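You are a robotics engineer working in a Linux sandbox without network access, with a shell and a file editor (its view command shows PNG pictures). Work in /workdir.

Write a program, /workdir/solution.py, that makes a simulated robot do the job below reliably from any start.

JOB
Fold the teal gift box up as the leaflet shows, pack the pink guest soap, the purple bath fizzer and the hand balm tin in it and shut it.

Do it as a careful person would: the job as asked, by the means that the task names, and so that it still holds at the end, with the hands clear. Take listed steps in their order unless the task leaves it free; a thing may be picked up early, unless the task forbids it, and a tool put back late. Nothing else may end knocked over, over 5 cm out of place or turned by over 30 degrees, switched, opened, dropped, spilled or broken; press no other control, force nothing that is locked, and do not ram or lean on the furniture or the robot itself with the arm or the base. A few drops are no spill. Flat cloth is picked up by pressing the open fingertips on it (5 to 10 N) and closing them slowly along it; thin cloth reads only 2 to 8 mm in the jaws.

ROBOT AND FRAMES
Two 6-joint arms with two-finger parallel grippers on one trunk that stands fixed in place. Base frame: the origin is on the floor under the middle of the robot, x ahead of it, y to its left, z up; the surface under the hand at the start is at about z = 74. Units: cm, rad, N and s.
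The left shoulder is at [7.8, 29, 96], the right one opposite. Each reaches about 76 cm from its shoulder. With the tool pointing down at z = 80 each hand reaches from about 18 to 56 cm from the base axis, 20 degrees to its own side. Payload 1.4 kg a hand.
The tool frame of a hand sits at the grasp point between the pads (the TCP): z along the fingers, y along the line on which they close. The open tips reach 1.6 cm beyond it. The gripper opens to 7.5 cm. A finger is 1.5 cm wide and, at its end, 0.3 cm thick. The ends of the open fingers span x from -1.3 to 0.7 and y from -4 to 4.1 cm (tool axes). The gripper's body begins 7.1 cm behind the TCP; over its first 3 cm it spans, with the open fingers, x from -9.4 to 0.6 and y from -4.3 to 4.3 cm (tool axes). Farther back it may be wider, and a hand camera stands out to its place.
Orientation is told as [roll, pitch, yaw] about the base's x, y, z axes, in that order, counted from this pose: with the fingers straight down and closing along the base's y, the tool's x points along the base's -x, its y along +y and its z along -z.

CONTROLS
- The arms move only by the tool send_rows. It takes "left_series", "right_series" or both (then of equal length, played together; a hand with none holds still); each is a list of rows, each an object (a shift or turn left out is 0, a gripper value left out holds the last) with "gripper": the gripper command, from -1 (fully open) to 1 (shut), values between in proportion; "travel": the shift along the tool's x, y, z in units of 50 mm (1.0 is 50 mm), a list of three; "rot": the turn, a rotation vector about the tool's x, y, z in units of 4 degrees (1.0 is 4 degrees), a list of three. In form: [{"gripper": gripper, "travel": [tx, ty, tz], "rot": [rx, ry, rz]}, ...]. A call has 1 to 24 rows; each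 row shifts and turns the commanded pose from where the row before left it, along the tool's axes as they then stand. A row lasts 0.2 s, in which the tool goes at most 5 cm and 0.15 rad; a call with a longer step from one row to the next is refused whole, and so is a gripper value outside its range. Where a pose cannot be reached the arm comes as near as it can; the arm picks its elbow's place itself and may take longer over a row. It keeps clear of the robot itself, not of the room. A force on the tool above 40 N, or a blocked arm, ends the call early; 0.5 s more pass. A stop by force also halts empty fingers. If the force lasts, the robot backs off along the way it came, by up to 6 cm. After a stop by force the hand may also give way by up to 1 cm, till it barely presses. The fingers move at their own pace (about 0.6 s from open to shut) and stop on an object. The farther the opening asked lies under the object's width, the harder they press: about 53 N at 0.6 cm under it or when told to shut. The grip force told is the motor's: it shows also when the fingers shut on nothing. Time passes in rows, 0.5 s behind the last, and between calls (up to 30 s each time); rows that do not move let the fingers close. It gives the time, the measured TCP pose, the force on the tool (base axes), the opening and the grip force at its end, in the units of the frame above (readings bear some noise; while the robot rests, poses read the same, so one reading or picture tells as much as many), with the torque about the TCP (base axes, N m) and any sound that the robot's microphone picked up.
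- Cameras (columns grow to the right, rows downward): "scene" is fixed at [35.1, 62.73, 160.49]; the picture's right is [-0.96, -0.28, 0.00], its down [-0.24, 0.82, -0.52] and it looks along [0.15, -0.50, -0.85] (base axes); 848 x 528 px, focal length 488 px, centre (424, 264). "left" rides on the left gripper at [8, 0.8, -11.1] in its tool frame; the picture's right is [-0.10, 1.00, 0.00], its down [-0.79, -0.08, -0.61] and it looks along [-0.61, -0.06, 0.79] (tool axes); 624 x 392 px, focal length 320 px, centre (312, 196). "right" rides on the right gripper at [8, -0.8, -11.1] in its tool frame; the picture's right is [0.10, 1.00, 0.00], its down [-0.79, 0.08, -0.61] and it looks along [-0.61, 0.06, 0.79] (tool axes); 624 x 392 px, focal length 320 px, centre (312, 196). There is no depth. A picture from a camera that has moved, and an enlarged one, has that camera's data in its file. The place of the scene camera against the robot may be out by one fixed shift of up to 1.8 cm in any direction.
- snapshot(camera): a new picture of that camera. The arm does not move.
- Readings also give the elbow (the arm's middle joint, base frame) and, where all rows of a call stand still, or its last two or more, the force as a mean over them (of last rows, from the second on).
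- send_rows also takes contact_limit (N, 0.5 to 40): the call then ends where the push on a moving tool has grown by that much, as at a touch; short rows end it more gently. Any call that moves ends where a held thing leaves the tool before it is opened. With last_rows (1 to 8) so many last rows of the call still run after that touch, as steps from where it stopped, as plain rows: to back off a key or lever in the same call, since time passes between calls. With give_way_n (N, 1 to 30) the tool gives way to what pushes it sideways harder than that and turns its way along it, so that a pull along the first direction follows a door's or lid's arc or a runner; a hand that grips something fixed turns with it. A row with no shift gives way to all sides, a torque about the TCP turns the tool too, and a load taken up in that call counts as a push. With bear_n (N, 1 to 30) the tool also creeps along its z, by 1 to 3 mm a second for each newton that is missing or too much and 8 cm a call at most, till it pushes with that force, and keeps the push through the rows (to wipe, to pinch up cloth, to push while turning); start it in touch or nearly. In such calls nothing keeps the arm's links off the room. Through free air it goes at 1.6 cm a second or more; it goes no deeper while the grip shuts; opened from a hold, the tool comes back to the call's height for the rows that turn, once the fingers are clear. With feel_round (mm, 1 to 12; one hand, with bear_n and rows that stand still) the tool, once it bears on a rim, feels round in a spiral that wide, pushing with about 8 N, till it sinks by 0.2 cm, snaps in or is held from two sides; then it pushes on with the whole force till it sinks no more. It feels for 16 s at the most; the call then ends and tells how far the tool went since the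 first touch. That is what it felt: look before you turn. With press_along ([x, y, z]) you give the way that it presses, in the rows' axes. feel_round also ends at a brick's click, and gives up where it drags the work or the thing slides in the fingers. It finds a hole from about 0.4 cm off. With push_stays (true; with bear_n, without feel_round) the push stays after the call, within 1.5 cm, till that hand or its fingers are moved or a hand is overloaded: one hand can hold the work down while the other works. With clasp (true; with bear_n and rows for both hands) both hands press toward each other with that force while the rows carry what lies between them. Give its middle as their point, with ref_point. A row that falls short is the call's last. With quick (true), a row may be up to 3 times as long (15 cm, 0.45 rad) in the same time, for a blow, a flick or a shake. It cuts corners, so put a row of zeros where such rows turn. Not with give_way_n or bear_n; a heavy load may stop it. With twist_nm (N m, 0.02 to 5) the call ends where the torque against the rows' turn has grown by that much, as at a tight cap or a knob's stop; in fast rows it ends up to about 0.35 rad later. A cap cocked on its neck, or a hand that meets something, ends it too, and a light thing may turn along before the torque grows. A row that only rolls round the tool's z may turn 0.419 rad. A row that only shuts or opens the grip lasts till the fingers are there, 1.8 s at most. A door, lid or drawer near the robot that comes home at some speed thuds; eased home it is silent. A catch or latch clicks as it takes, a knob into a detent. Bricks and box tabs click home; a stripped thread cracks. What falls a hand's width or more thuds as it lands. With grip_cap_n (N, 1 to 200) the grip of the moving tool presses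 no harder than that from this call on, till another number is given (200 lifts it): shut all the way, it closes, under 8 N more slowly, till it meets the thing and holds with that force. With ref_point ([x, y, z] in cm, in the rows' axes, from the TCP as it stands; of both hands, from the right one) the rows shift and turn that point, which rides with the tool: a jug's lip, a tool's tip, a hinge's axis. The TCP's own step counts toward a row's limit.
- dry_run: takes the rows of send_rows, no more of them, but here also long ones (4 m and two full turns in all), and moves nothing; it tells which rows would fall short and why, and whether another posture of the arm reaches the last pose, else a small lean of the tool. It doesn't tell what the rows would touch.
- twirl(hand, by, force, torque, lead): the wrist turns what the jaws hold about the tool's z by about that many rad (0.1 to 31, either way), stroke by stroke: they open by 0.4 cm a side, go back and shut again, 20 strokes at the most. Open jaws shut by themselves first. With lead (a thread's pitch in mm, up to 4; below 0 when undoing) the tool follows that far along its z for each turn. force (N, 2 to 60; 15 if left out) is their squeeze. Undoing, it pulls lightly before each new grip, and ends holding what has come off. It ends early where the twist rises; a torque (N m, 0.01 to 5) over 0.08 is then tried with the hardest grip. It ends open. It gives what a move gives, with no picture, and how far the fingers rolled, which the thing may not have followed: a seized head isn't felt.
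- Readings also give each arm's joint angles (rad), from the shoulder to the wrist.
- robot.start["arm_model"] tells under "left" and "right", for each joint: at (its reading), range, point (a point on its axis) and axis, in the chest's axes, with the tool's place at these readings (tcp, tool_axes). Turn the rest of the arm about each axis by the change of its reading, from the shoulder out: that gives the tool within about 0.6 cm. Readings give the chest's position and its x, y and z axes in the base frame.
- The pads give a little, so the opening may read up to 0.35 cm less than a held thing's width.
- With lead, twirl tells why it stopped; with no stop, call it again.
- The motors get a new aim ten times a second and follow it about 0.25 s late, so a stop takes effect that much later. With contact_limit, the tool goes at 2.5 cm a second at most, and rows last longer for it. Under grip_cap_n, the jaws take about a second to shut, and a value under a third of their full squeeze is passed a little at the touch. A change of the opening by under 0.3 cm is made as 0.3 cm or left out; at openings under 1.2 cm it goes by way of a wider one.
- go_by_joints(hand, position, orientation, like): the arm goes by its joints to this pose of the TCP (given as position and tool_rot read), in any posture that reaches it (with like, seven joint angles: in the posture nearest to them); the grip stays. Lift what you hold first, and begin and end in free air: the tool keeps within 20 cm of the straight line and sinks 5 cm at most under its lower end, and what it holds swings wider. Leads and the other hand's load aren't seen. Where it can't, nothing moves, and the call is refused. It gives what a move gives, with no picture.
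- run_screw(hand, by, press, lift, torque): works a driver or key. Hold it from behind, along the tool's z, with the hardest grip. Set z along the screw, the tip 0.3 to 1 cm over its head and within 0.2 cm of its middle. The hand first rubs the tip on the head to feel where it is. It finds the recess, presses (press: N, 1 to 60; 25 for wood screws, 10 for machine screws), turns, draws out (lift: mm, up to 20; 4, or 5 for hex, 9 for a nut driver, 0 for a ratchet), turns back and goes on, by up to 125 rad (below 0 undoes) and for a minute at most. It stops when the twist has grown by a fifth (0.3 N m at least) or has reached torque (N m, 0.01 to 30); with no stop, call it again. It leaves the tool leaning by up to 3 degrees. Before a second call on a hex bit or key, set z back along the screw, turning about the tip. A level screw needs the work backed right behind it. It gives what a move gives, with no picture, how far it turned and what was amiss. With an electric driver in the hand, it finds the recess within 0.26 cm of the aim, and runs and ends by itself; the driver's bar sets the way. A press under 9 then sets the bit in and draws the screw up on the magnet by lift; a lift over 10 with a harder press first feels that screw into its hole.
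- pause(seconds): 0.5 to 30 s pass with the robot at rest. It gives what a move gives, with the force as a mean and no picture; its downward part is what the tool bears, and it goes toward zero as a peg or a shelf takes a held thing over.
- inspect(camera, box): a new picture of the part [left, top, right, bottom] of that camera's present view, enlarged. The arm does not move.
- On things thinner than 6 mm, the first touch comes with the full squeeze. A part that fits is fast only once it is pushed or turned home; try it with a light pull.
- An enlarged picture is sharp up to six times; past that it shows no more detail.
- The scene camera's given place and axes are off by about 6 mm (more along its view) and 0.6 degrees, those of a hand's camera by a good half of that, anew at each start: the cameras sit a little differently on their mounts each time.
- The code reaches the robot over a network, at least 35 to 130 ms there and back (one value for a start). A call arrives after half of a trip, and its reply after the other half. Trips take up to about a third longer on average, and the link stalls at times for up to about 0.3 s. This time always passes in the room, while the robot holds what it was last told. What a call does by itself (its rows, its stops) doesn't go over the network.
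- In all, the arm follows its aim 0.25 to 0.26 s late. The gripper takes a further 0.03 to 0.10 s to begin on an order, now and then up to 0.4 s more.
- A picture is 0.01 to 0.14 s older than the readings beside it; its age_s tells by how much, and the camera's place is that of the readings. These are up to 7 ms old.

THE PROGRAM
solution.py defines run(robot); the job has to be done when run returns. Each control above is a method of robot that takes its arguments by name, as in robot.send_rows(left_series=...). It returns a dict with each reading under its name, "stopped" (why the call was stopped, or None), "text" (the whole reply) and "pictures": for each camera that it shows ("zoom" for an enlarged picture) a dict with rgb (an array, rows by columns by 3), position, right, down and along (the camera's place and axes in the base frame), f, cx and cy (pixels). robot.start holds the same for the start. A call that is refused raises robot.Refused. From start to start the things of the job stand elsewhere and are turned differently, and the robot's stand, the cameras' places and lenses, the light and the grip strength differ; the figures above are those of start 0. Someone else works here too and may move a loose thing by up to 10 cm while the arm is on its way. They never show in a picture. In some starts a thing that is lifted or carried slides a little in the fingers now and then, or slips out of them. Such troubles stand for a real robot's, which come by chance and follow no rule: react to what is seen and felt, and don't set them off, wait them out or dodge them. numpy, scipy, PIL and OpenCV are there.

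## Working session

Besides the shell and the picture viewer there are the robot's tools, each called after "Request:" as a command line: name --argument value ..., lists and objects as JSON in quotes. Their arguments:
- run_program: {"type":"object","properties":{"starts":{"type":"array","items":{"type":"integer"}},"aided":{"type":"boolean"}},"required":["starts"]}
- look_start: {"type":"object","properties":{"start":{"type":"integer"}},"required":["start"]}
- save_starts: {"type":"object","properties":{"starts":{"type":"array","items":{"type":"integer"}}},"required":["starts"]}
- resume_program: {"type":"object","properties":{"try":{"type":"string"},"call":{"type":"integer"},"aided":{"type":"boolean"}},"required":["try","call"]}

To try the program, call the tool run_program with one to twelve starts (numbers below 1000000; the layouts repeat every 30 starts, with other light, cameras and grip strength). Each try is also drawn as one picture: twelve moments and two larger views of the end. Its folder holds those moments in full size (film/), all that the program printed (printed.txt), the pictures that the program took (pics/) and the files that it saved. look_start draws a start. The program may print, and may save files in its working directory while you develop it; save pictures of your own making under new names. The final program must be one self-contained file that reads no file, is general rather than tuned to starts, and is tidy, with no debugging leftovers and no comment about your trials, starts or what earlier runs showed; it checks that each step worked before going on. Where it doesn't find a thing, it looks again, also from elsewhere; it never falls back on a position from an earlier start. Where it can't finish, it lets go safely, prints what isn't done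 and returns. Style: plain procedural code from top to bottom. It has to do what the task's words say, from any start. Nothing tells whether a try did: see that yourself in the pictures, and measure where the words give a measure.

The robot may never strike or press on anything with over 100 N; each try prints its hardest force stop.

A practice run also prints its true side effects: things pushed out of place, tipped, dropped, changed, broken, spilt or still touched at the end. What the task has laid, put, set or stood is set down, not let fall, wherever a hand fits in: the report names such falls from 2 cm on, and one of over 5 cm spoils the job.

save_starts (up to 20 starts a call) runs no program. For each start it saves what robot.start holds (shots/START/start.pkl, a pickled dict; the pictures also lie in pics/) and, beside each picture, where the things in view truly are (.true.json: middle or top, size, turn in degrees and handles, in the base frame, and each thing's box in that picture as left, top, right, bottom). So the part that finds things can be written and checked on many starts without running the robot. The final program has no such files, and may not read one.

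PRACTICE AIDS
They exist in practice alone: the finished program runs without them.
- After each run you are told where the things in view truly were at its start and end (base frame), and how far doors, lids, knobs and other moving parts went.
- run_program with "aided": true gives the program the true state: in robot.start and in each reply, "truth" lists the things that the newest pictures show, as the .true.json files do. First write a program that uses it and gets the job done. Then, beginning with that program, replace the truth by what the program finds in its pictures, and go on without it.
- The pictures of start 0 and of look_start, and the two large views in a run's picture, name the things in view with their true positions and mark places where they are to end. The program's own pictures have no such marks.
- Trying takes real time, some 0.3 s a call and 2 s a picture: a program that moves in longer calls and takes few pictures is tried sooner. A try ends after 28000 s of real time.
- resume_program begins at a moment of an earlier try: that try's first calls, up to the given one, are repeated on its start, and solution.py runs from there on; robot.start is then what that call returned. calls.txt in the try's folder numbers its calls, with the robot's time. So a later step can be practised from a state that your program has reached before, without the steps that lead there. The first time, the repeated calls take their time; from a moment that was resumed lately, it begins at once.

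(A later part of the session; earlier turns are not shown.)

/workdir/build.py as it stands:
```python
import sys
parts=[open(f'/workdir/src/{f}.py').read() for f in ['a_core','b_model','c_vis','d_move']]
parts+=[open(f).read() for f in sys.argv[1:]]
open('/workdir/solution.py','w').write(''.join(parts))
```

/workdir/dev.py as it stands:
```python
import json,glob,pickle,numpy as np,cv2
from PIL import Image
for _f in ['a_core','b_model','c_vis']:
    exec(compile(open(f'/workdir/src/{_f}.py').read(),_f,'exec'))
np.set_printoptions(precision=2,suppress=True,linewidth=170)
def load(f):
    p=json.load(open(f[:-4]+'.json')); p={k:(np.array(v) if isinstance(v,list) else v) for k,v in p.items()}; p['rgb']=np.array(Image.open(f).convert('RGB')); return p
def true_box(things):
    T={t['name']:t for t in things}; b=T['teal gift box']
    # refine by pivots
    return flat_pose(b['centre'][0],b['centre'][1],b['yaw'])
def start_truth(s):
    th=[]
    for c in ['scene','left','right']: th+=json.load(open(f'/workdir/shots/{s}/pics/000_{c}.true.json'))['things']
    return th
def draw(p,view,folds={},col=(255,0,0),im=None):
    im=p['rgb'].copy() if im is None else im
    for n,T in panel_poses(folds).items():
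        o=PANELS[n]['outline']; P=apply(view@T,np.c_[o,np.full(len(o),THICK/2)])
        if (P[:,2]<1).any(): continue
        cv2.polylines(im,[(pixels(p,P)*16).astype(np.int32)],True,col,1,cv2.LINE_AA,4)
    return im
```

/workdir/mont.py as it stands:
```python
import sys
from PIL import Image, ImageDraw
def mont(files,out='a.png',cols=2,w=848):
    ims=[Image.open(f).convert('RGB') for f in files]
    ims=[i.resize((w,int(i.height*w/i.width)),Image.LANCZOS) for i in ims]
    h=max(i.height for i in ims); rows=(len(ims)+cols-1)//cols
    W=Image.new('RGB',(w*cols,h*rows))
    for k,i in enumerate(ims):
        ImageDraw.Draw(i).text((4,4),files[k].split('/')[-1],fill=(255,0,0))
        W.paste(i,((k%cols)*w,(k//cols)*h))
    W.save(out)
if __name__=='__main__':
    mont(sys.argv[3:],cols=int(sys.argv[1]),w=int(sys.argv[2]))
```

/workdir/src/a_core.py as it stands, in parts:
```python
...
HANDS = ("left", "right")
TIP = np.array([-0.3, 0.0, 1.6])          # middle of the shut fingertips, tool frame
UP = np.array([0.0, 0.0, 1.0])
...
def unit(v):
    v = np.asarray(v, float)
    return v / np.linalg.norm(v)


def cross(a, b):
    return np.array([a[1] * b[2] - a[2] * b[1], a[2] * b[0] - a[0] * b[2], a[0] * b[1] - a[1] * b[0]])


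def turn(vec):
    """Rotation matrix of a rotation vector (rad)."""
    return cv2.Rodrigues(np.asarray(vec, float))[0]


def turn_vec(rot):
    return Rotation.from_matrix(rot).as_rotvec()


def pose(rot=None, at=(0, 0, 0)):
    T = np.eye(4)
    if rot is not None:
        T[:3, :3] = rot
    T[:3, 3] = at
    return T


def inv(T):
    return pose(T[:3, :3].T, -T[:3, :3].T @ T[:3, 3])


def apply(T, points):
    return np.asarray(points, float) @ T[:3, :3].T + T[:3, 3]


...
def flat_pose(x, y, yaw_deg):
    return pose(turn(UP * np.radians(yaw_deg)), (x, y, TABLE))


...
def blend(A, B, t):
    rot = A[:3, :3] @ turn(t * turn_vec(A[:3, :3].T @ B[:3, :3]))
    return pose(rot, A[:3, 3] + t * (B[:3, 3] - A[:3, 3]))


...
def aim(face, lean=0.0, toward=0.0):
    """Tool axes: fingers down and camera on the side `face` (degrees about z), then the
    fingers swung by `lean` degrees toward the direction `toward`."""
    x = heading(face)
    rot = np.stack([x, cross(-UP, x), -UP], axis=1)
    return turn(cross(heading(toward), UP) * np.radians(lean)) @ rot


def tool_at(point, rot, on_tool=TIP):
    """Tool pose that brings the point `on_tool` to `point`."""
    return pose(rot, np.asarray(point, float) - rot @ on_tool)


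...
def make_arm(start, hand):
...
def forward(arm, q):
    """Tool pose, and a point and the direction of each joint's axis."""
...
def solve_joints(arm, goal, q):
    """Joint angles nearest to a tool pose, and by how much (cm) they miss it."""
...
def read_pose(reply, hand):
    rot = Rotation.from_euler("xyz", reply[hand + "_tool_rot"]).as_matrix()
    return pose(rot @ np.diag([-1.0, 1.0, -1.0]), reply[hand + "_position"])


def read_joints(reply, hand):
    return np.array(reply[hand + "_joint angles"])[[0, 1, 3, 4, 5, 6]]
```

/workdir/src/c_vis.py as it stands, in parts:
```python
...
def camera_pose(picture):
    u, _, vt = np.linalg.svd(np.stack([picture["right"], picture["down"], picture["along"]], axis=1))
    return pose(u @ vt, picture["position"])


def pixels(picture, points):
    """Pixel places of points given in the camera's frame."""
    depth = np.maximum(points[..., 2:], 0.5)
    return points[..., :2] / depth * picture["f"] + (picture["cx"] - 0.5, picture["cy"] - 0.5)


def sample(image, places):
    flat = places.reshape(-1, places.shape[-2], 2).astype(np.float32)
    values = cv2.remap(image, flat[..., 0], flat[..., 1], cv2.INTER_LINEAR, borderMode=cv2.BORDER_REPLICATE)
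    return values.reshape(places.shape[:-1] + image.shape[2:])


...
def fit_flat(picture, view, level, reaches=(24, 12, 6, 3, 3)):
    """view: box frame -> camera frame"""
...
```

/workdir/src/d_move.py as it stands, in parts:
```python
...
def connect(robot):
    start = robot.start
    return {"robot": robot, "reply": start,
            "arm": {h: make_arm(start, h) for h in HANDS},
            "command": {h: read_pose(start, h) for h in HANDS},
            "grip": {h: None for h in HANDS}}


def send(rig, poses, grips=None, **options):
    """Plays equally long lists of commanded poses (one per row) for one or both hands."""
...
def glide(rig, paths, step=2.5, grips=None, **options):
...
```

```bash
cd /workdir; cat > kin1.py <<'E'
from dev import *
from scipy.optimize import least_squares
for run in ['004_start0','004_start18','004_start2']:
    data,st=pickle.load(open(f'runs/{run}/data.pkl','rb'))
    B=true_box(st['truth'])
    obs=[]
    for hand,T,r,p in data:
        C=camera_pose(p)
        try: v,n,m,res=fit_flat(p,inv(C)@B,(0.3,0.2),(60,40,24,12,6,3,3))
        except Exception as e: continue
        H=read_pose(r,hand); q=read_joints(r,hand)
        arm=make_arm(st,hand)
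        if n>60 and n>0.5*m: obs.append((hand,q,H,inv(H)@C,inv(v),arm,T))
    print(run,len(obs))
    print(' fk err',np.abs([forward(o[5],o[1])[0][:3,3]-o[2][:3,3] for o in obs]).max(0),' cmd-read',np.mean([o[6][:3,3]-o[2][:3,3] for o in obs],0),np.std([o[6][:3,3]-o[2][:3,3] for o in obs],0))
    def resid(x,model):
        Bx=B@pose(turn([0,0,x[2]]),[x[0],x[1],0]); out=[]
        for hand,q,H,M,CB,arm,T in obs:
            y=x[3:21] if hand=='left' else x[21:39]
            F,pts,ax=forward(arm,q)
            dq=y[:6].copy()
            if model>=2:
                com=[(pts[1]+pts[2])/2,(pts[2]+pts[3])/2,pts[3],(pts[4]+pts[5])/2,apply(F,[-4.4,0,-9])]
                mass=[1.3,1.0,.4,.4,.7]; tau=np.zeros(6)
                for j in range(1,6):
                    for k in range(j-1,5): tau[j]+=np.cross(com[k]-pts[j],[0,0,-9.8*mass[k]/100])@ax[j]
                dq+=y[12:18]*tau
            Ht=forward(arm,q+dq)[0]@inv(F)@H
            Ct=Ht@pose(turn(y[9:12]),y[6:9])@M
            Ho=Bx@CB@inv(M); Hp=Ct@inv(M)
            out.append(np.r_[Ho[:3,3]-Hp[:3,3],np.degrees(turn_vec(Ho[:3,:3]@Hp[:3,:3].T))*.3])
        pr=np.r_[x[:2]*2,x[2]*10,np.tile(np.r_[[1]*6,[.2]*3,[10]*3,[3]*6],2)*x[3:]]
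        return np.r_[np.ravel(out),pr]
    r=resid(np.zeros(39),1)[:-39].reshape(-1,6); print(' raw',r.std(0),np.abs(r).max(0))
    for model in (1,2):
        s=least_squares(resid,np.zeros(39),args=(model,),loss='soft_l1',f_scale=.2)
        r=s.fun[:-39].reshape(-1,6)
        print(' model',model,'rms',r.std(0),'max',np.abs(r).max(0),'box',s.x[:3])
        for y in (s.x[3:21],s.x[21:]): print('    dq',np.degrees(y[:6]),'mount',y[6:9],np.degrees(y[9:12]),'flex',np.degrees(y[12:]))
E
python3 kin1.py
```

```text
004_start0 26
 fk err [0.06 0.09 0.06]  cmd-read [ 0.02 -0.04 -0.03] [0.14 0.12 0.19]
 raw [0.28 0.68 0.27 0.48 0.24 0.34] [0.8  1.97 0.88 1.09 0.56 1.06]
 model 1 rms [0.12 0.17 0.17 0.12 0.1  0.06] max [0.25 0.61 0.79 0.48 0.27 0.14] box [-0.01 -0.01 -0.01]
    dq [ 0.78  0.    0.53 -0.91  1.5  -1.17] mount [-0.4   0.31  0.05] [ 0.07 -0.16 -0.02] flex [ 0.  0. -0.  0. -0.  0.]
    dq [-0.54  0.94 -0.81  1.99  1.62  3.27] mount [ 0.14 -0.22 -0.44] [-0.22 -0.07  0.06] flex [0. 0. 0. 0. 0. 0.]
 model 2 rms [0.1  0.15 0.16 0.11 0.09 0.06] max [0.26 0.58 0.67 0.43 0.26 0.14] box [-0.01 -0.01 -0.01]
    dq [ 0.8  -0.5  -0.13 -0.66  1.42 -1.21] mount [-0.4   0.35  0.28] [-0.06 -0.16 -0.02] flex [ 0.    0.03  0.09  0.81  0.45 -0.  ]
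    dq [-0.44 -0.31  0.19  2.03  1.64  3.43] mount [ 0.11 -0.23 -0.06] [-0.16 -0.14  0.06] flex [-0.    0.09 -0.25  1.75  0.81  0.  ]
004_start18 28
 fk err [0.06 0.06 0.06]  cmd-read [ 0.01 -0.03  0.02] [0.13 0.16 0.21]
 raw [0.62 0.53 0.41 0.52 0.52 0.32] [1.52 1.13 1.23 1.41 1.55 2.19]
 model 1 rms [0.09 0.14 0.13 0.06 0.08 0.06] max [0.2  0.42 0.39 0.15 0.26 0.12] box [-0.77  0.31  0.01]
    dq [-0.76  1.26 -0.39  2.69  1.25  7.1 ] mount [-0.25 -0.57 -0.03] [-0.01  0.21 -0.03] flex [ 0. -0. -0. -0. -0.  0.]
    dq [ 0.09 -0.29  1.57 -0.81 -1.15 -5.56] mount [ 0.3   0.25 -0.58] [-0.12 -0.09 -0.06] flex [0. 0. 0. 0. 0. 0.]
 model 2 rms [0.07 0.18 0.1  0.05 0.06 0.06] max [0.13 0.47 0.26 0.1  0.15 0.11] box [-0.6   0.1   0.01]
    dq [-0.69  3.12 -3.35  3.08  1.18  6.9 ] mount [-0.26 -0.53  0.07] [-0.08  0.2  -0.02] flex [ 0.   -0.14  0.37  0.55  0.24  0.  ]
    dq [-0.23 -1.22  1.51 -0.85 -1.2  -5.62] mount [ 0.3   0.26 -0.4 ] [-0.06 -0.06 -0.07] flex [-0.    0.07  0.    0.82  0.21 -0.  ]
004_start2 25
 fk err [0.07 0.06 0.07]  cmd-read [ 0.09 -0.03  0.02] [0.14 0.13 0.19]
 raw [0.25 0.68 0.36 0.96 0.29 1.15] [0.89 1.48 1.67 1.55 1.02 1.51]
 model 1 rms [0.14 0.12 0.11 0.06 0.08 0.07] max [0.33 0.29 0.22 0.15 0.16 0.14] box [-0.86  0.    0.  ]
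    dq [ 0.41  0.93 -0.25  2.17  2.05 -4.31] mount [-0.26 -0.34  0.71] [ 0.13 -0.13  0.08] flex [ 0.  0.  0.  0. -0. -0.]
    dq [ 0.06  1.81 -1.75  2.87  0.88 -3.22] mount [0.02 0.24 0.03] [-0.23 -0.37 -0.06] flex [0. 0. 0. 0. 0. 0.]
 model 2 rms [0.1  0.14 0.09 0.07 0.07 0.07] max [0.2  0.32 0.2  0.18 0.21 0.12] box [-0.53  0.   -0.  ]
    dq [ 0.46  2.43 -2.65  2.31  2.   -4.59] mount [-0.28 -0.28  0.7 ] [ 0.1  -0.14  0.07] flex [ 0.   -0.1   0.29  0.54 -0.65  0.  ]
    dq [-0.22  1.89 -5.    2.42  0.65 -3.2 ] mount [-0.14  0.16  0.11] [ 0.04 -0.43 -0.06] flex [-0.   -0.04  0.73  0.89 -0.18 -0.  ]
```

```bash
cd /workdir; cat > exp.py <<'E'

import pickle
def run(robot):
    rig=connect(robot); data=[]
    sc=robot.start['pictures']['scene']; C=camera_pose(sc)
    P=np.array([46,12,86.]); d=unit(P-C[:3,3])
    glide(rig,{'right':[tool_at((28,-36,92),aim(180))]},4)
    z=unit(np.array([1,-0.1,-0.5])-d*(d@np.array([1,-0.1,-0.5])))
    for name in ('y','x'):
        if name=='y':
            y=-d; x=cross(y,z)
            if x[2]<0: x,y=-x,-y
        else:
            x=-d; y=cross(z,x)
        T=pose(np.stack([x,y,z],1),P)
        print(name,solve_joints(rig['arm']['left'],T,read_joints(rig['reply'],'left')))
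        for w in (7.5,0):
            glide(rig,{'left':[T]},3)
            send(rig,{'left':[T]},{'left':w})
            for c,half in ((-9,95),(-2,42)):
                uv=pixels(sc,apply(inv(C)@T,np.array([[-2,0,c]])))[0]
                p=robot.inspect(camera='scene',box=[int(uv[0]-half),int(uv[1]-half),int(uv[0]+half),int(uv[1]+half)])['pictures']['zoom']
                data.append((name,w,{k:v for k,v in rig['reply'].items() if k!='pictures'},p))
    pickle.dump(data,open('data.pkl','wb'))
E
python3 build.py exp.py
cat > tips.py <<'E'
from dev import *
# fingertip apexes in the start pictures
out=[]
ims=[]
for s in range(20):
    st=pickle.load(open(f'shots/{s}/start.pkl','rb'))
    for h in HANDS:
        p=st['pictures'][h]; H=read_pose(st,h); M=inv(H)@camera_pose(p)
        if s<2: print(h,M[:3,3],M[:3,:3].T.ravel(),p['f'])
        for y in (-3.9,3.9):
            uv=pixels(p,apply(inv(M),np.array([[0.3,y,1.6]])))[0]; u,v=uv.astype(int)
            if s<8:
                c=cv2.resize(p['rgb'][v-20:v+30,u-25:u+25],None,fx=4,fy=4,interpolation=cv2.INTER_CUBIC); cv2.circle(c,(int((uv[0]-u+25.5)*4),int((uv[1]-v+20.5)*4)),2,(255,0,0),-1); ims.append(c)
    print(s,round(st['pictures']['left']['f']),round(st['pictures']['right']['f']),st['left_grip_width'],st['left_position'],st['right_position'],st['chest position'])
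Image.fromarray(np.vstack([np.hstack(ims[i:i+8]) for i in (0,8,16,24)])).save('b.png')
E
python3 tips.py
```

```text
left [  8.     0.9  -11.19] [-0.1   1.   -0.   -0.79 -0.08 -0.61 -0.61 -0.06  0.79] 319.9
right [  8.02  -0.83 -11.06] [ 0.1   1.    0.   -0.79  0.08 -0.61 -0.61  0.06  0.79] 319.9
0 320 320 7.5 [30.21, 14.59, 100.81] [30.27, -14.28, 98.1] [0.0, -0.02, 95.99]
left [  8.     0.93 -11.19] [-0.1   1.    0.   -0.79 -0.08 -0.61 -0.61 -0.06  0.79] 319.9
right [  8.05  -0.86 -11.02] [ 0.1   1.   -0.   -0.79  0.08 -0.61 -0.61  0.06  0.79] 319.9
1 320 320 7.5 [29.71, 15.54, 101.9] [35.92, -47.9, 95.11] [-0.0, 0.0, 95.99]
2 320 320 7.49 [36.1, 16.28, 95.09] [36.1, -16.17, 95.1] [0.01, -0.01, 96.0]
3 320 320 7.5 [31.28, 11.57, 95.27] [35.05, -18.16, 95.22] [-0.01, -0.01, 96.0]
4 320 320 7.5 [31.38, 11.21, 95.28] [29.46, -15.75, 100.6] [0.01, 0.02, 96.0]
5 320 320 7.5 [34.96, 18.8, 95.28] [35.49, -17.3, 95.23] [-0.03, -0.02, 96.02]
6 320 320 7.49 [32.64, 7.64, 95.22] [30.91, -24.43, 99.92] [0.0, -0.0, 95.99]
7 320 320 7.5 [30.02, 25.44, 99.28] [29.78, -40.04, 97.25] [-0.01, -0.01, 95.99]
8 320 320 7.5 [32.49, 22.64, 101.39] [35.86, -47.87, 95.28] [0.01, -0.03, 96.01]
9 320 320 7.5 [30.81, 12.69, 95.18] [29.42, -15.83, 97.47] [-0.0, 0.02, 96.0]
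10 320 320 7.5 [29.97, 14.66, 100.53] [31.33, -10.22, 97.76] [0.01, 0.01, 96.01]
11 320 320 7.49 [31.66, 11.15, 97.48] [33.58, -20.67, 98.36] [0.01, -0.01, 95.99]
12 320 320 7.51 [27.18, 3.37, 95.22] [30.61, -24.7, 95.15] [-0.0, -0.01, 96.0]
13 320 320 7.5 [28.3, 27.61, 101.71] [30.35, -39.45, 95.12] [0.02, 0.02, 96.0]
14 320 320 7.49 [35.63, 16.94, 95.25] [27.41, -44.87, 100.69] [0.0, -0.02, 96.02]
15 320 320 7.5 [31.54, 23.62, 99.37] [29.5, -41.37, 99.83] [-0.01, 0.0, 95.98]
16 320 320 7.5 [29.4, 15.78, 98.26] [34.36, -50.53, 95.23] [0.01, 0.01, 95.99]
17 320 320 7.5 [26.72, 6.35, 97.92] [32.83, -21.74, 99.67] [0.01, 0.0, 96.0]
18 320 320 7.49 [26.53, 6.02, 101.1] [24.86, -47.81, 100.31] [0.01, -0.01, 96.01]
19 320 320 7.5 [27.2, 3.37, 95.23] [29.98, -25.74, 95.16] [0.01, -0.01, 96.0]
```

Request:
run_program --starts '[0]'

```text
start 0: the program ran to its end; ended at 13 s after 17 calls; force stops 0; side effects: none; picture: runs/005_start0/film.png
truly, at the start (base frame, cm): teal gift box middle [43.5, 18.0, 74.1], turned -11.0 degrees; pink guest soap middle [41.5, -5.8, 75.2], turned 159.0 degrees; teal gift box inside top [43.5, 18.2, 74.3], turned -11.0 degrees; purple bath fizzer middle [43.3, -21.9, 75.1], turned -155.0 degrees; hand balm tin middle [57.3, -14.0, 75.0], turned -154.0 degrees; teal gift box left front ear middle [29.3, 9.9, 74.1], turned to -0.0 degrees (shut 90.0, open 0.0); teal gift box left side middle [31.4, 20.4, 74.1], turned to 0.0 degrees (shut 90.0, open 0.0); teal gift box front wall middle [41.4, 7.4, 74.1], turned to -0.0 degrees (shut 90.0, open 0.0); teal gift box wall top middle [40.8, 4.5, 74.1], turned to -0.0 degrees (shut 90.0, open 0.0); teal gift box inner wall middle [40.2, 1.6, 74.1], turned to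 -0.0 degrees (shut 90.0, open 0.0); teal gift box left back ear middle [33.6, 31.0, 74.1], turned to 0.0 degrees (shut 90.0, open 0.0); teal gift box back wall middle [45.6, 28.6, 74.1], turned to -0.0 degrees (shut 90.0, open 0.0); teal gift box right front ear middle [53.5, 5.0, 74.1], turned to -0.0 degrees (shut 90.0, open 0.0); teal gift box right side middle [55.6, 15.6, 74.1], turned to 0.0 degrees (shut 90.0, open 0.0); teal gift box left lid wing middle [36.7, 41.3, 74.1], turned to 0.0 degrees (shut 90.0, open 0.0); teal gift box lid middle [47.7, 38.7, 74.1], turned to 0.0 degrees (shut 90.0, open 0.0)
truly, at the end (base frame, cm): teal gift box middle [43.5, 18.0, 74.1], turned -11.0 degrees; pink guest soap middle [41.5, -5.8, 75.2], turned 159.0 degrees; teal gift box inside top [43.5, 18.2, 74.3], turned -11.0 degrees; purple bath fizzer middle [43.3, -21.9, 75.1], turned -155.0 degrees; hand balm tin middle [57.3, -14.0, 75.0], turned -154.0 degrees; teal gift box front wall middle [41.4, 7.4, 74.1], turned to -0.0 degrees (shut 90.0, open 0.0); teal gift box wall top middle [40.8, 4.5, 74.1], turned to -0.0 degrees (shut 90.0, open 0.0); teal gift box inner wall middle [40.2, 1.6, 74.1], turned to -0.0 degrees (shut 90.0, open 0.0); teal gift box right front ear middle [53.5, 5.0, 74.1], turned to -0.0 degrees (shut 90.0, open 0.0); teal gift box right side middle [55.6, 15.6, 74.1], turned to 0.0 degrees (shut 90.0, open 0.0); teal gift box left front ear middle [29.3, 9.9, 74.1], turned to -0.0 degrees (shut 90.0, open 0.0); teal gift box left side middle [31.4, 20.4, 74.1], turned to 0.0 degrees (shut 90.0, open 0.0); teal gift box back wall middle [45.6, 28.6, 74.1], turned to -0.0 degrees (shut 90.0, open 0.0); teal gift box right back ear middle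 [57.7, 26.1, 74.1], turned to 0.0 degrees (shut 90.0, open 0.0); teal gift box left back ear middle [33.6, 31.0, 74.1], turned to 0.0 degrees (shut 90.0, open 0.0); teal gift box lid middle [47.7, 38.7, 74.1], turned to 0.0 degrees (shut 90.0, open 0.0)
truly, parts that move: teal gift box left front ear turns from 90 (shut) to 0 (open) degrees: -0 at the start, -0 to -0 on the way, -0 at the end; teal gift box left side turns from 90 (shut) to 0 (open) degrees: 0 at the start, 0 to 0 on the way, 0 at the end; teal gift box front wall turns from 90 (shut) to 0 (open) degrees: -0 at the start, -0 to -0 on the way, -0 at the end; teal gift box wall top turns from 90 (shut) to 0 (open) degrees: -0 at the start, -0 to -0 on the way, -0 at the end; teal gift box inner wall turns from 90 (shut) to 0 (open) degrees: -0 at the start, -0 to -0 on the way, -0 at the end; teal gift box left back ear turns from 90 (shut) to 0 (open) degrees: 0 at the start, 0 to 0 on the way, 0 at the end; teal gift box back wall turns from 90 (shut) to 0 (open) degrees: -0 at the start, -0 to -0 on the way, -0 at the end; teal gift box right front ear turns from 90 (shut) to 0 (open) degrees: -0 at the start, -0 to -0 on the way, -0 at the end
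y (array([ 0.66354669,  1.03871354,  2.58447446, -1.50589   ,  2.44595314,
        2.02949   ]), np.float64(15.146627424896053))
x (array([-2.38477441,  2.02949   ,  2.97759977, -1.50589   ,  0.60306359,
        0.62099278]), np.float64(39.984663859187876))
```

View /workdir/b.png

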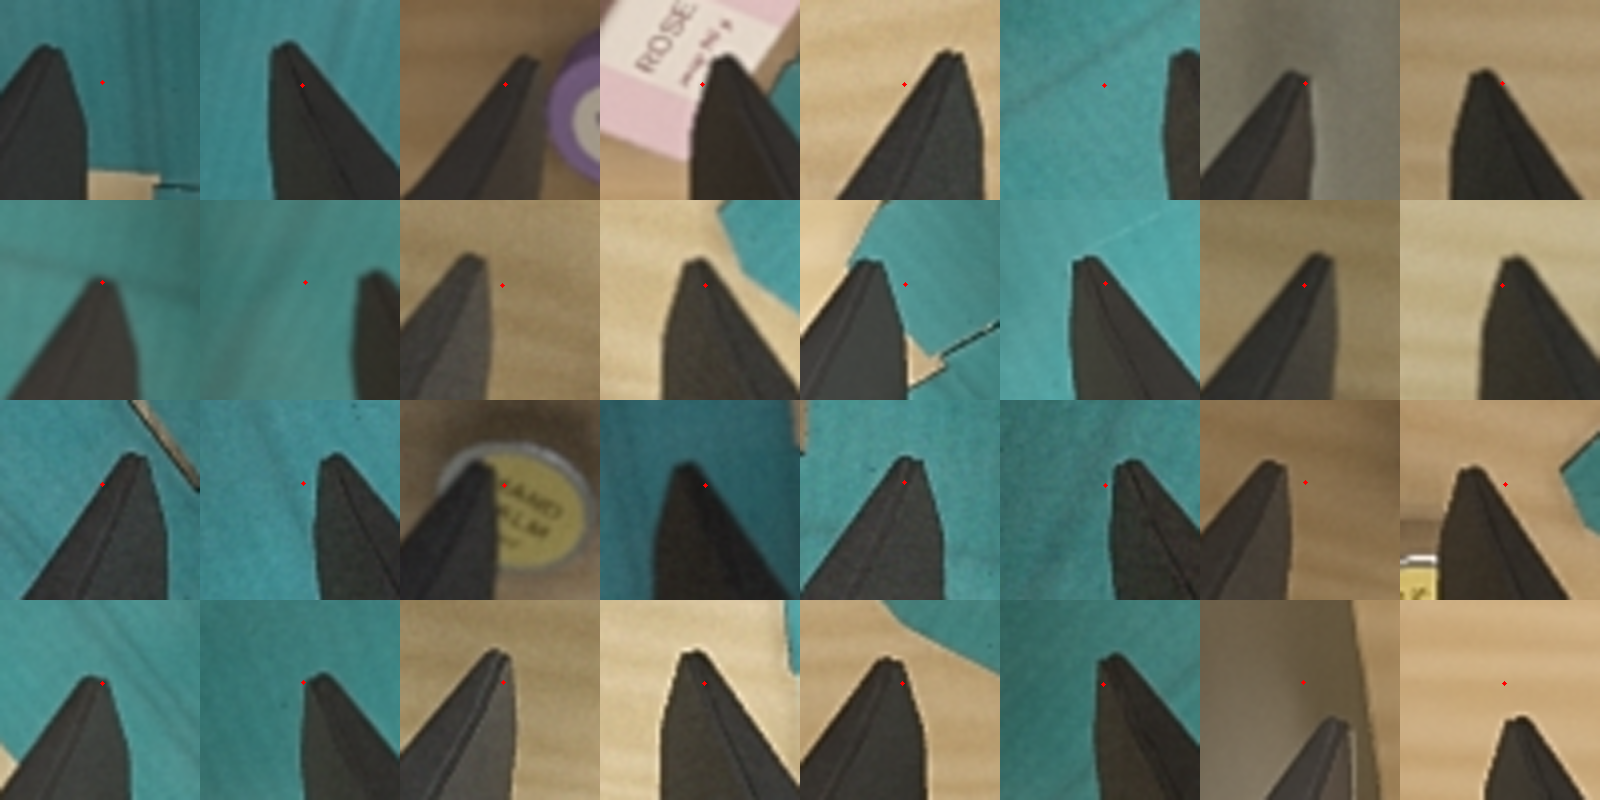

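```bash
cd /workdir; ls runs/005_start0/pics | grep zoom.png; python3 mont.py 3 560 $(ls runs/005_start0/pics/*zoom.png | head -6)
```

```text
005_zoom.png
006_zoom.png
009_zoom.png
010_zoom.png
014_zoom.png
015_zoom.png
018_zoom.png
019_zoom.png
```

View /workdir/a.png

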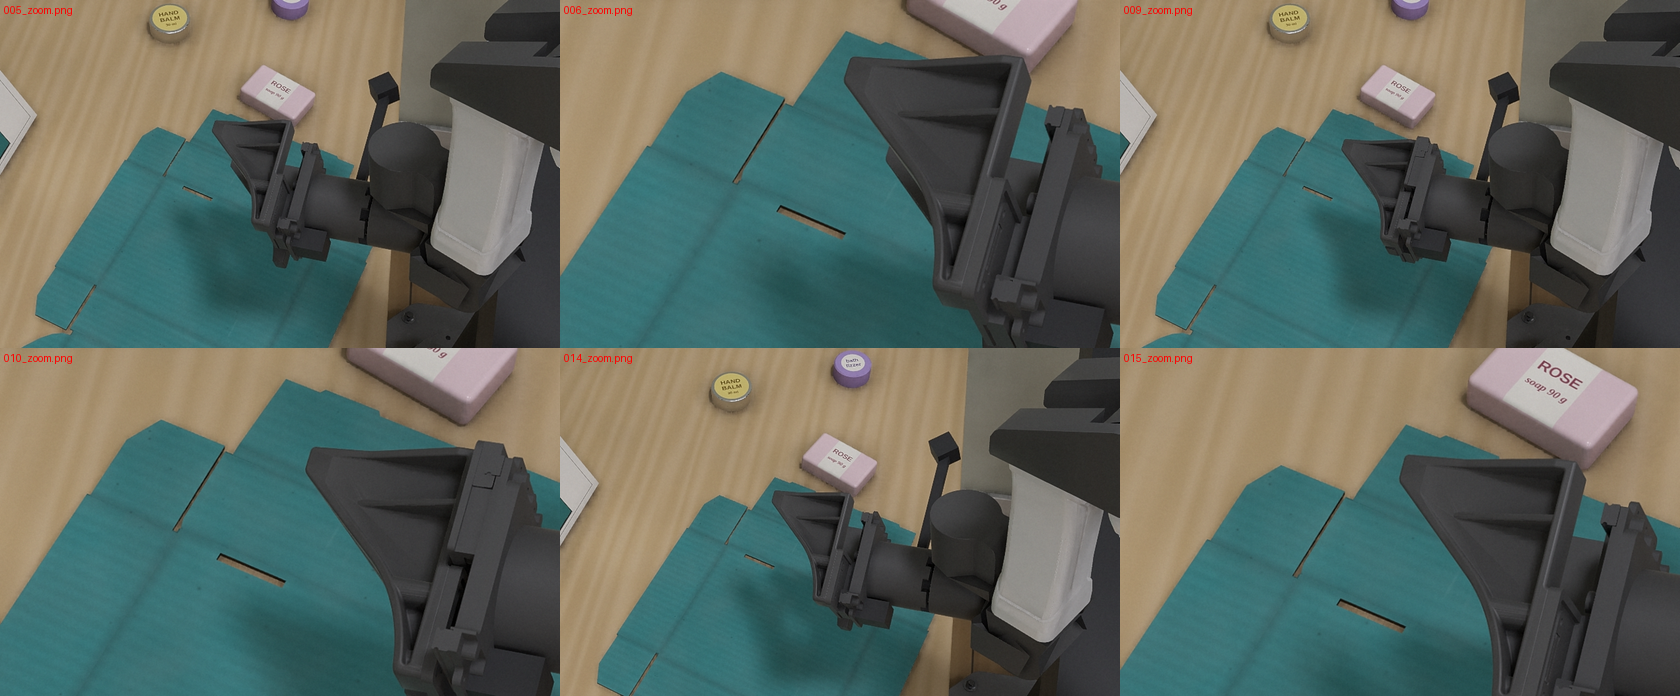

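```bash
cd /workdir; cat > shape.py <<'E'
from dev import *
data=pickle.load(open('runs/005_start0/data.pkl','rb'))
st=pickle.load(open('shots/0/start.pkl','rb')); arm=make_arm(st,'left')
B=flat_pose(43.5,18,-11.3)
dq=np.radians([0.78,0,0.53,-0.91,1.5,-1.17])
def grid(p,view,f,r1,r2,k):
    A,Bq=np.meshgrid(np.arange(*r1,1/k),np.arange(*r2,1/k))
    im=sample(p['rgb'],pixels(p,apply(view,f(A,Bq)))); im=np.clip(im*2.0,0,255).astype('u1')
    for a in range(r1[0],r1[1]): 
        for b in range(r2[0],r2[1]): cv2.circle(im,((a-r1[0])*k,(b-r2[0])*k),1 if (a and b) else 2,(255,0,0),-1)
        if a%2==0: cv2.putText(im,str(a),((a-r1[0])*k,12),0,.4,(255,255,0))
    for b in range(r2[0],r2[1],2): cv2.putText(im,str(b),(0,(b-r2[0])*k),0,.4,(255,255,0))
    return im
name,w,r,p=data[2]
v,*_=fit_flat(p,inv(camera_pose(p))@B,(0.3,0.2),(40,24,12,6,3,3))
q=read_joints(r,'left'); H=forward(arm,q+dq)[0]@inv(forward(arm,q)[0])@read_pose(r,'left')
view=v@inv(B)@H; print('eye in tool',inv(view)[:3,3])
a=grid(p,view,lambda A,Bq:np.stack([Bq,0*A,A],-1),(-26,3),(-12,12),32)
p=load('runs/003_start0/pics/050_left.png')
M=pose(np.array([[-.0986,.9951,-.0032],[-.787,-.0796,-.612],[-.61,-.058,.79]]).T,[8.0-.4,.85+.31,-11.1])
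b=grid(p,inv(M),lambda A,Bq:np.stack([0*A+.6,Bq,A],-1),(-11,3),(-6,6),64)
Image.fromarray(np.hstack([a,b])).save('a.png')
E
python3 shape.py
```

```text
eye in tool [-32.46 -77.06 -26.15]
```

View /workdir/a.png

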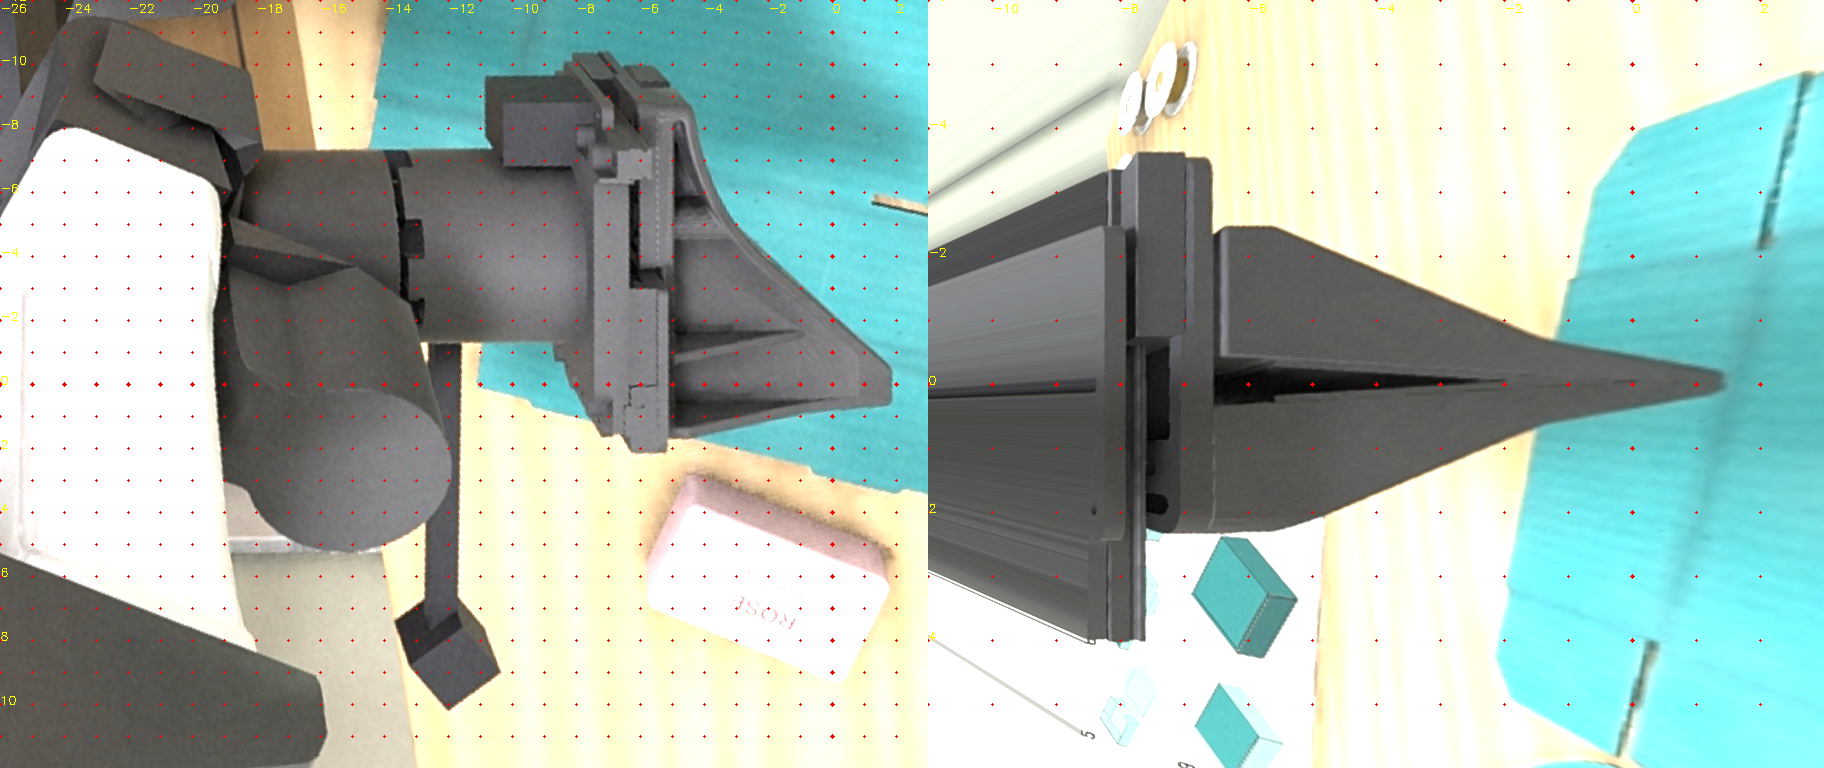

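```bash
cd /workdir; sed -i 's/TIP = np.array(\[-0.3, 0.0, 1.6\]) /TIP = np.array([0.0, 0.0, 1.6])  /' src/a_core.py
cat > src/d_move.py <<'E'


# ---------------------------------------------------------------- moving

def connect(robot):
    start = robot.start
    rig = {"robot": robot, "reply": start,
           "arm": {h: make_arm(start, h) for h in HANDS},
           "command": {h: read_pose(start, h) for h in HANDS},
           "dq": {h: np.zeros(6) for h in HANDS}}
    return rig


def actual(rig, hand):
    arm, q = rig["arm"][hand], read_joints(rig["reply"], hand)
    return forward(arm, q + rig["dq"][hand])[0] @ inv(forward(arm, q)[0]) @ read_pose(rig["reply"], hand)


def aimed(rig, hand):
    arm = rig["arm"][hand]
    q, _ = solve_joints(arm, rig["command"][hand], read_joints(rig["reply"], hand))
    return forward(arm, q + rig["dq"][hand])[0]


def send(rig, poses, grips=None, **options):
    """Plays equally long lists of commanded poses (one per row) for one or both hands."""
    count = len(next(iter(poses.values())))
    for first in range(0, count, 24):
        series = {}
        for hand, path in poses.items():
            rows = []
            arm = rig["arm"][hand]
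            q = read_joints(rig["reply"], hand) + rig["dq"][hand]
            for k, goal in enumerate(path[first:first + 24]):
                q, miss = solve_joints(arm, goal, q)
                if miss > 0.3: print("MISS", hand, round(miss, 1), q)
                goal = forward(arm, q - rig["dq"][hand])[0]
                step = inv(rig["command"][hand]) @ goal
                row = {"travel": (step[:3, 3] / 5).tolist(), "rot": (np.degrees(turn_vec(step[:3, :3])) / 4).tolist()}
                if grips and hand in grips:
                    row["gripper"] = float(1 - grips[hand] / 3.75)
                rows.append(row)
                rig["command"][hand] = goal
            series[hand + "_series"] = rows
        rig["reply"] = rig["robot"].send_rows(**series, **options)
        if rig["reply"]["stopped"]:
            print("STOP", rig["reply"]["stopped"])
            for hand in poses:
                rig["command"][hand] = read_pose(rig["reply"], hand)
            return False
    return True


def glide(rig, paths, step=2.5, grips=None, **options):
    rows = {h: [] for h in paths}
    last = {h: aimed(rig, h) for h in paths}
    for k in range(max(len(p) for p in paths.values())):
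        goals = {h: p[min(k, len(p) - 1)] for h, p in paths.items()}
        count = 1
        for h in paths:
            d = inv(last[h]) @ goals[h]
            count = max(count, int(np.ceil(np.linalg.norm(d[:3, 3]) / step - 1e-6)),
                        int(np.ceil(np.linalg.norm(turn_vec(d[:3, :3])) / min(0.135, 0.08 * step + 0.03))))
        for h in paths:
            rows[h] += [blend(last[h], goals[h], (i + 1) / count) for i in range(count)]
        last = goals
    return send(rig, rows, grips, **options)
E
cat > exph.py <<'E'

import pickle
np.set_printoptions(precision=2,suppress=True,linewidth=200)
LOG=open('log.txt','w')
def log(*a): print(*a,file=LOG,flush=True)
SHORT={'left side':'side-','right side':'side+','left front ear':'fe-','right front ear':'fe+','left back ear':'be-','right back ear':'be+','front wall':'front','wall top':'top','inner wall':'inner','back wall':'back','lid':'lid','left lid wing':'wing-','right lid wing':'wing+','lid flap':'flap'}
def tbox(rig):
    T={t['name']:t for t in rig['reply']['truth']}
    return T.get('teal gift box')
def st(rig,B,tag='',hands=HANDS):
    r=rig['reply']; s=f"{r['time_s']:.0f} {tag}"
    for h in hands:
        s+=f" {h[0].upper()}{apply(inv(B)@actual(rig,h),TIP)} c{apply(inv(B)@aimed(rig,h),TIP)} F{np.round(B[:3,:3].T@r[h+'_force']).astype(int)}"
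    b=tbox(rig)
    if b: s+=f" box{apply(inv(B),b['centre'])} {b['yaw']:.0f} t{b['tilt']}"
    s+=' '+' '.join(f"{SHORT[t['name'][14:]]}={t['now']:.0f}" for t in r['truth'] if 'now' in t and abs(t['now'])>.5)
    for k in r:
        if 'sound' in k or 'heard' in k: s+=f' {k}:{r[k]}'
    log(s)
def zoom(rig,P,half=60):
    sc=rig['scene']; uv=pixels(sc,apply(inv(camera_pose(sc)),np.array([P])))[0]
    rig['robot'].inspect(camera='scene',box=[int(uv[0]-half*1.6),int(uv[1]-half),int(uv[0]+half*1.6),int(uv[1]+half)])
def begin0(robot):
    rig=connect(robot); rig['scene']=robot.start['pictures']['scene']
    rig['dq']={'left':np.radians([0.78,0,0.53,-0.91,1.5,-1.17]),'right':np.radians([-0.54,0.94,-0.81,1.99,1.62,3.27])}
    return rig
E
cat > exp.py <<'E'

def run(robot):
    rig=begin0(robot); B=flat_pose(43.5,18,-11.3)
    def W(p,R): return B@tool_at(p,R)
    Rr=aim(225,35,75); Rl=aim(150,15,0)
    Rl=aim(270,20,0)
    Rl=aim(180,20,0)
    glide(rig,{'left':[W((-14,12,18),Rl)],'right':[W((2,-10,12),Rr)]},4,{'left':0,'right':0})
    robot.snapshot(camera='scene')
    glide(rig,{'right':[W((2,-5,1.5),Rr)]},3); st(rig,B,'',['right'])
    for z in (.6,.2,-.2,-.6,-1.0,-1.4):
        glide(rig,{'right':[W((2,-5,z),Rr)]},.5); st(rig,B,'press',['right'])
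    glide(rig,{'left':[W((-16.2,3,8),Rl),W((-16.2,3,1),Rl)]},3)
    for z in (.5,.2,-.1,-.4):
        glide(rig,{'left':[W((-16.2,3,z),Rl)]},.5); st(rig,B,'down',['left'])
    for u in (-15.6,-15.2,-14.8,-14.4):
        glide(rig,{'left':[W((u,3,-.3),Rl)]},.5); st(rig,B,'in',['left'])
    zoom(rig,apply(B,(-14,3,2)),40)
    for a in (0,4,8,12,18,25,35,45):
        r=4.8; t=np.radians(a)
        glide(rig,{'left':[W((-9.65-r*np.cos(t),3,r*np.sin(t)),Rl)]},.3); st(rig,B,f'arc{a}',['left'])
        if a in(12,45): zoom(rig,apply(B,(-14,3,2)),40)
    glide(rig,{'left':[W((-17,3,3),Rl)]},1); st(rig,B,'off',['left'])
    rig['reply']=robot.pause(seconds=5); st(rig,B,'wait',['left'])
    zoom(rig,apply(B,(-14,3,2)),80)
E
python3 build.py exph.py exp.py
```

```text
(no output)
```

Request:
run_program --starts '[0]' --aided true

```text
start 0: the program ran to its end; ended at 33 s after 32 calls; force stops 0; side effects: wb box is still touched; picture: runs/006_start0/film.png
truly, at the start (base frame, cm): teal gift box middle [43.5, 18.0, 74.1], turned -11.0 degrees; pink guest soap middle [41.5, -5.8, 75.2], turned 159.0 degrees; teal gift box inside top [43.5, 18.2, 74.3], turned -11.0 degrees; purple bath fizzer middle [43.3, -21.9, 75.1], turned -155.0 degrees; hand balm tin middle [57.3, -14.0, 75.0], turned -154.0 degrees; teal gift box left front ear middle [29.3, 9.9, 74.1], turned to -0.0 degrees (shut 90.0, open 0.0); teal gift box left side middle [31.4, 20.4, 74.1], turned to 0.0 degrees (shut 90.0, open 0.0); teal gift box front wall middle [41.4, 7.4, 74.1], turned to -0.0 degrees (shut 90.0, open 0.0); teal gift box wall top middle [40.8, 4.5, 74.1], turned to -0.0 degrees (shut 90.0, open 0.0); teal gift box inner wall middle [40.2, 1.6, 74.1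], turned to -0.0 degrees (shut 90.0, open 0.0); teal gift box left back ear middle [33.6, 31.0, 74.1], turned to 0.0 degrees (shut 90.0, open 0.0); teal gift box back wall middle [45.6, 28.6, 74.1], turned to -0.0 degrees (shut 90.0, open 0.0); teal gift box right front ear middle [53.5, 5.0, 74.1], turned to -0.0 degrees (shut 90.0, open 0.0); teal gift box right side middle [55.6, 15.6, 74.1], turned to 0.0 degrees (shut 90.0, open 0.0); teal gift box left lid wing middle [36.7, 41.3, 74.1], turned to 0.0 degrees (shut 90.0, open 0.0); teal gift box lid middle [47.7, 38.7, 74.1], turned to 0.0 degrees (shut 90.0, open 0.0)
truly, at the end (base frame, cm): teal gift box middle [43.8, 18.3, 74.1], turned -11.0 degrees; pink guest soap middle [41.5, -5.8, 75.2], turned 159.0 degrees; teal gift box inside top [43.8, 18.5, 74.3], turned -11.0 degrees; purple bath fizzer middle [43.3, -21.9, 75.1], turned -155.0 degrees; hand balm tin middle [57.3, -14.0, 75.0], turned -154.0 degrees; teal gift box front wall middle [41.7, 7.7, 74.2], turned to 0.0 degrees (shut 90.0, open 0.0); teal gift box wall top middle [41.1, 4.8, 74.2], turned to -0.0 degrees (shut 90.0, open 0.0); teal gift box left side middle [31.7, 20.7, 74.2], turned to 0.0 degrees (shut 90.0, open 0.0); teal gift box inner wall middle [40.6, 1.9, 74.2], turned to -0.0 degrees (shut 90.0, open 0.0); teal gift box right front ear middle [53.8, 5.4, 74.2], turned to 0.0 degrees (shut 90.0, open 0.0); teal gift box right side middle [55.9, 16.0, 74.2], turned to 0.0 degrees (shut 90.0, open 0.0); teal gift box left back ear middle [33.8, 31.3, 74.2], turned to 0.0 degrees (shut 90.0, open 0.0); teal gift box left front ear middle [29.7, 10.1, 74.2], turned to 0.0 degrees (shut 90.0, open 0.0); teal gift box back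 wall middle [45.9, 29.0, 74.1], turned to -0.0 degrees (shut 90.0, open 0.0); teal gift box right back ear middle [57.9, 26.6, 74.2], turned to 0.0 degrees (shut 90.0, open 0.0); teal gift box left lid wing middle [36.9, 41.6, 74.2], turned to 0.0 degrees (shut 90.0, open 0.0)
truly, parts that move: teal gift box left front ear turns from 90 (shut) to 0 (open) degrees: -0 at the start, -0 to -0 on the way, 0 at the end; teal gift box left side turns from 90 (shut) to 0 (open) degrees: 0 at the start, 0 to 0 on the way, 0 at the end; teal gift box front wall turns from 90 (shut) to 0 (open) degrees: -0 at the start, -0 to -0 on the way, 0 at the end; teal gift box wall top turns from 90 (shut) to 0 (open) degrees: -0 at the start, -0 to -0 on the way, -0 at the end; teal gift box inner wall turns from 90 (shut) to 0 (open) degrees: -0 at the start, -0 to -0 on the way, -0 at the end; teal gift box left back ear turns from 90 (shut) to 0 (open) degrees: 0 at the start, 0 to 0 on the way, 0 at the end; teal gift box back wall turns from 90 (shut) to 0 (open) degrees: -0 at the start, -0 to -0 on the way, -0 at the end; teal gift box right front ear turns from 90 (shut) to 0 (open) degrees: -0 at the start, -0 to -0 on the way, 0 at the end
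```

```bash
cd /workdir; R=$(ls -d runs/* | tail -1); cat $R/log.txt; python3 mont.py 2 700 $R/pics/*zoom.png
```

```text
3  R[ 1.87 -5.21  1.63] c[ 2.  -5.   1.5] F[-2 -3  1] box[0.  0.  0.1] -11 t0 
4 press R[ 2.05 -5.06  0.89] c[ 2.  -5.   0.6] F[-1 -3  1] box[0.  0.  0.1] -11 t0 
5 press R[ 2.04 -5.05  0.58] c[ 2.   -5.01  0.2 ] F[1 1 1] box[0.  0.  0.2] -11 t0 
6 press R[ 2.04 -5.    0.49] c[ 1.99 -5.01 -0.2 ] F[-1 -2  1] box[0.  0.  0.2] -11 t0 
7 press R[ 2.16 -4.8   0.42] c[ 1.99 -5.02 -0.6 ] F[-5 -9  3] box[0.08 0.12 0.2 ] -11 t0 
8 press R[ 2.25 -4.68  0.41] c[ 1.98 -5.03 -1.  ] F[-2 -4  4] box[0.16 0.24 0.1 ] -11 t0 
8 press R[ 2.33 -4.46  0.39] c[ 2.  -5.  -1.4] F[-3 -6  5] box[0.24 0.35 0.1 ] -11 t0 
11 down L[-16.16   2.94   3.51] c[-16.2   3.    0.5] F[0 1 2] box[0.24 0.35 0.1 ] -11 t0 
12 down L[-16.16   2.94   3.51] c[-16.2   3.    0.2] F[0 1 0] box[0.24 0.35 0.1 ] -11 t0 
13 down L[-16.16   2.94   3.51] c[-16.2    3.    -0.11] F[0 1 2] box[0.24 0.35 0.1 ] -11 t0 
14 down L[-16.16   2.94   3.51] c[-16.2    3.    -0.41] F[0 0 1] box[0.24 0.35 0.1 ] -11 t0 
15 in L[-15.77   2.99   3.5 ] c[-15.6   3.   -0.3] F[-2  0  1] box[0.24 0.35 0.1 ] -11 t0 
16 in L[-15.29   2.95   3.51] c[-15.2    3.    -0.31] F[-1  1  0] box[0.24 0.35 0.1 ] -11 t0 
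16 in L[-15.01   2.92   3.48] c[-14.8    3.    -0.31] F[-3  1  0] box[0.24 0.35 0.1 ] -11 t0 
17 in L[-14.5    2.95   3.48] c[-14.4   3.   -0.3] F[-2 -1  1] box[0.24 0.35 0.1 ] -11 t0 
18 arc0 L[-14.68   2.92   3.61] c[-14.45   3.    -0.  ] F[ 1  1 -1] box[0.24 0.35 0.1 ] -11 t0 
19 arc4 L[-14.72   3.     3.88] c[-14.44   3.     0.33] F[ 0  0 -2] box[0.24 0.35 0.1 ] -11 t0 
20 arc8 L[-14.66   2.96   4.27] c[-14.41   3.     0.67] F[ 0  1 -1] box[0.24 0.35 0.1 ] -11 t0 
21 arc12 L[-14.69   2.99   4.57] c[-14.35   3.     1.  ] F[-1 -1 -2] box[0.24 0.35 0.1 ] -11 t0 
22 arc18 L[-14.6    2.92   5.04] c[-14.22   3.     1.48] F[ 0  0 -1] box[0.24 0.35 0.1 ] -11 t0 
23 arc25 L[-14.35   2.97   5.6 ] c[-14.     3.     2.03] F[ 0 -1 -3] box[0.24 0.35 0.1 ] -11 t0 
24 arc35 L[-13.91   2.92   6.32] c[-13.58   3.     2.75] F[ 1  0 -1] box[0.24 0.35 0.1 ] -11 t0 
26 arc45 L[-13.25   2.91   7.04] c[-13.05   3.     3.39] F[ 0 -1 -1] box[0.24 0.35 0.1 ] -11 t0 
27 off L[-16.97   3.01   6.81] c[-17.     3.     2.98] F[ 1 -1  1] box[0.24 0.35 0.1 ] -11 t0 
33 wait L[-16.97   2.96   6.81] c[-17.     3.     2.98] F[1 1 0] box[0.24 0.35 0.1 ] -11 t0 
```

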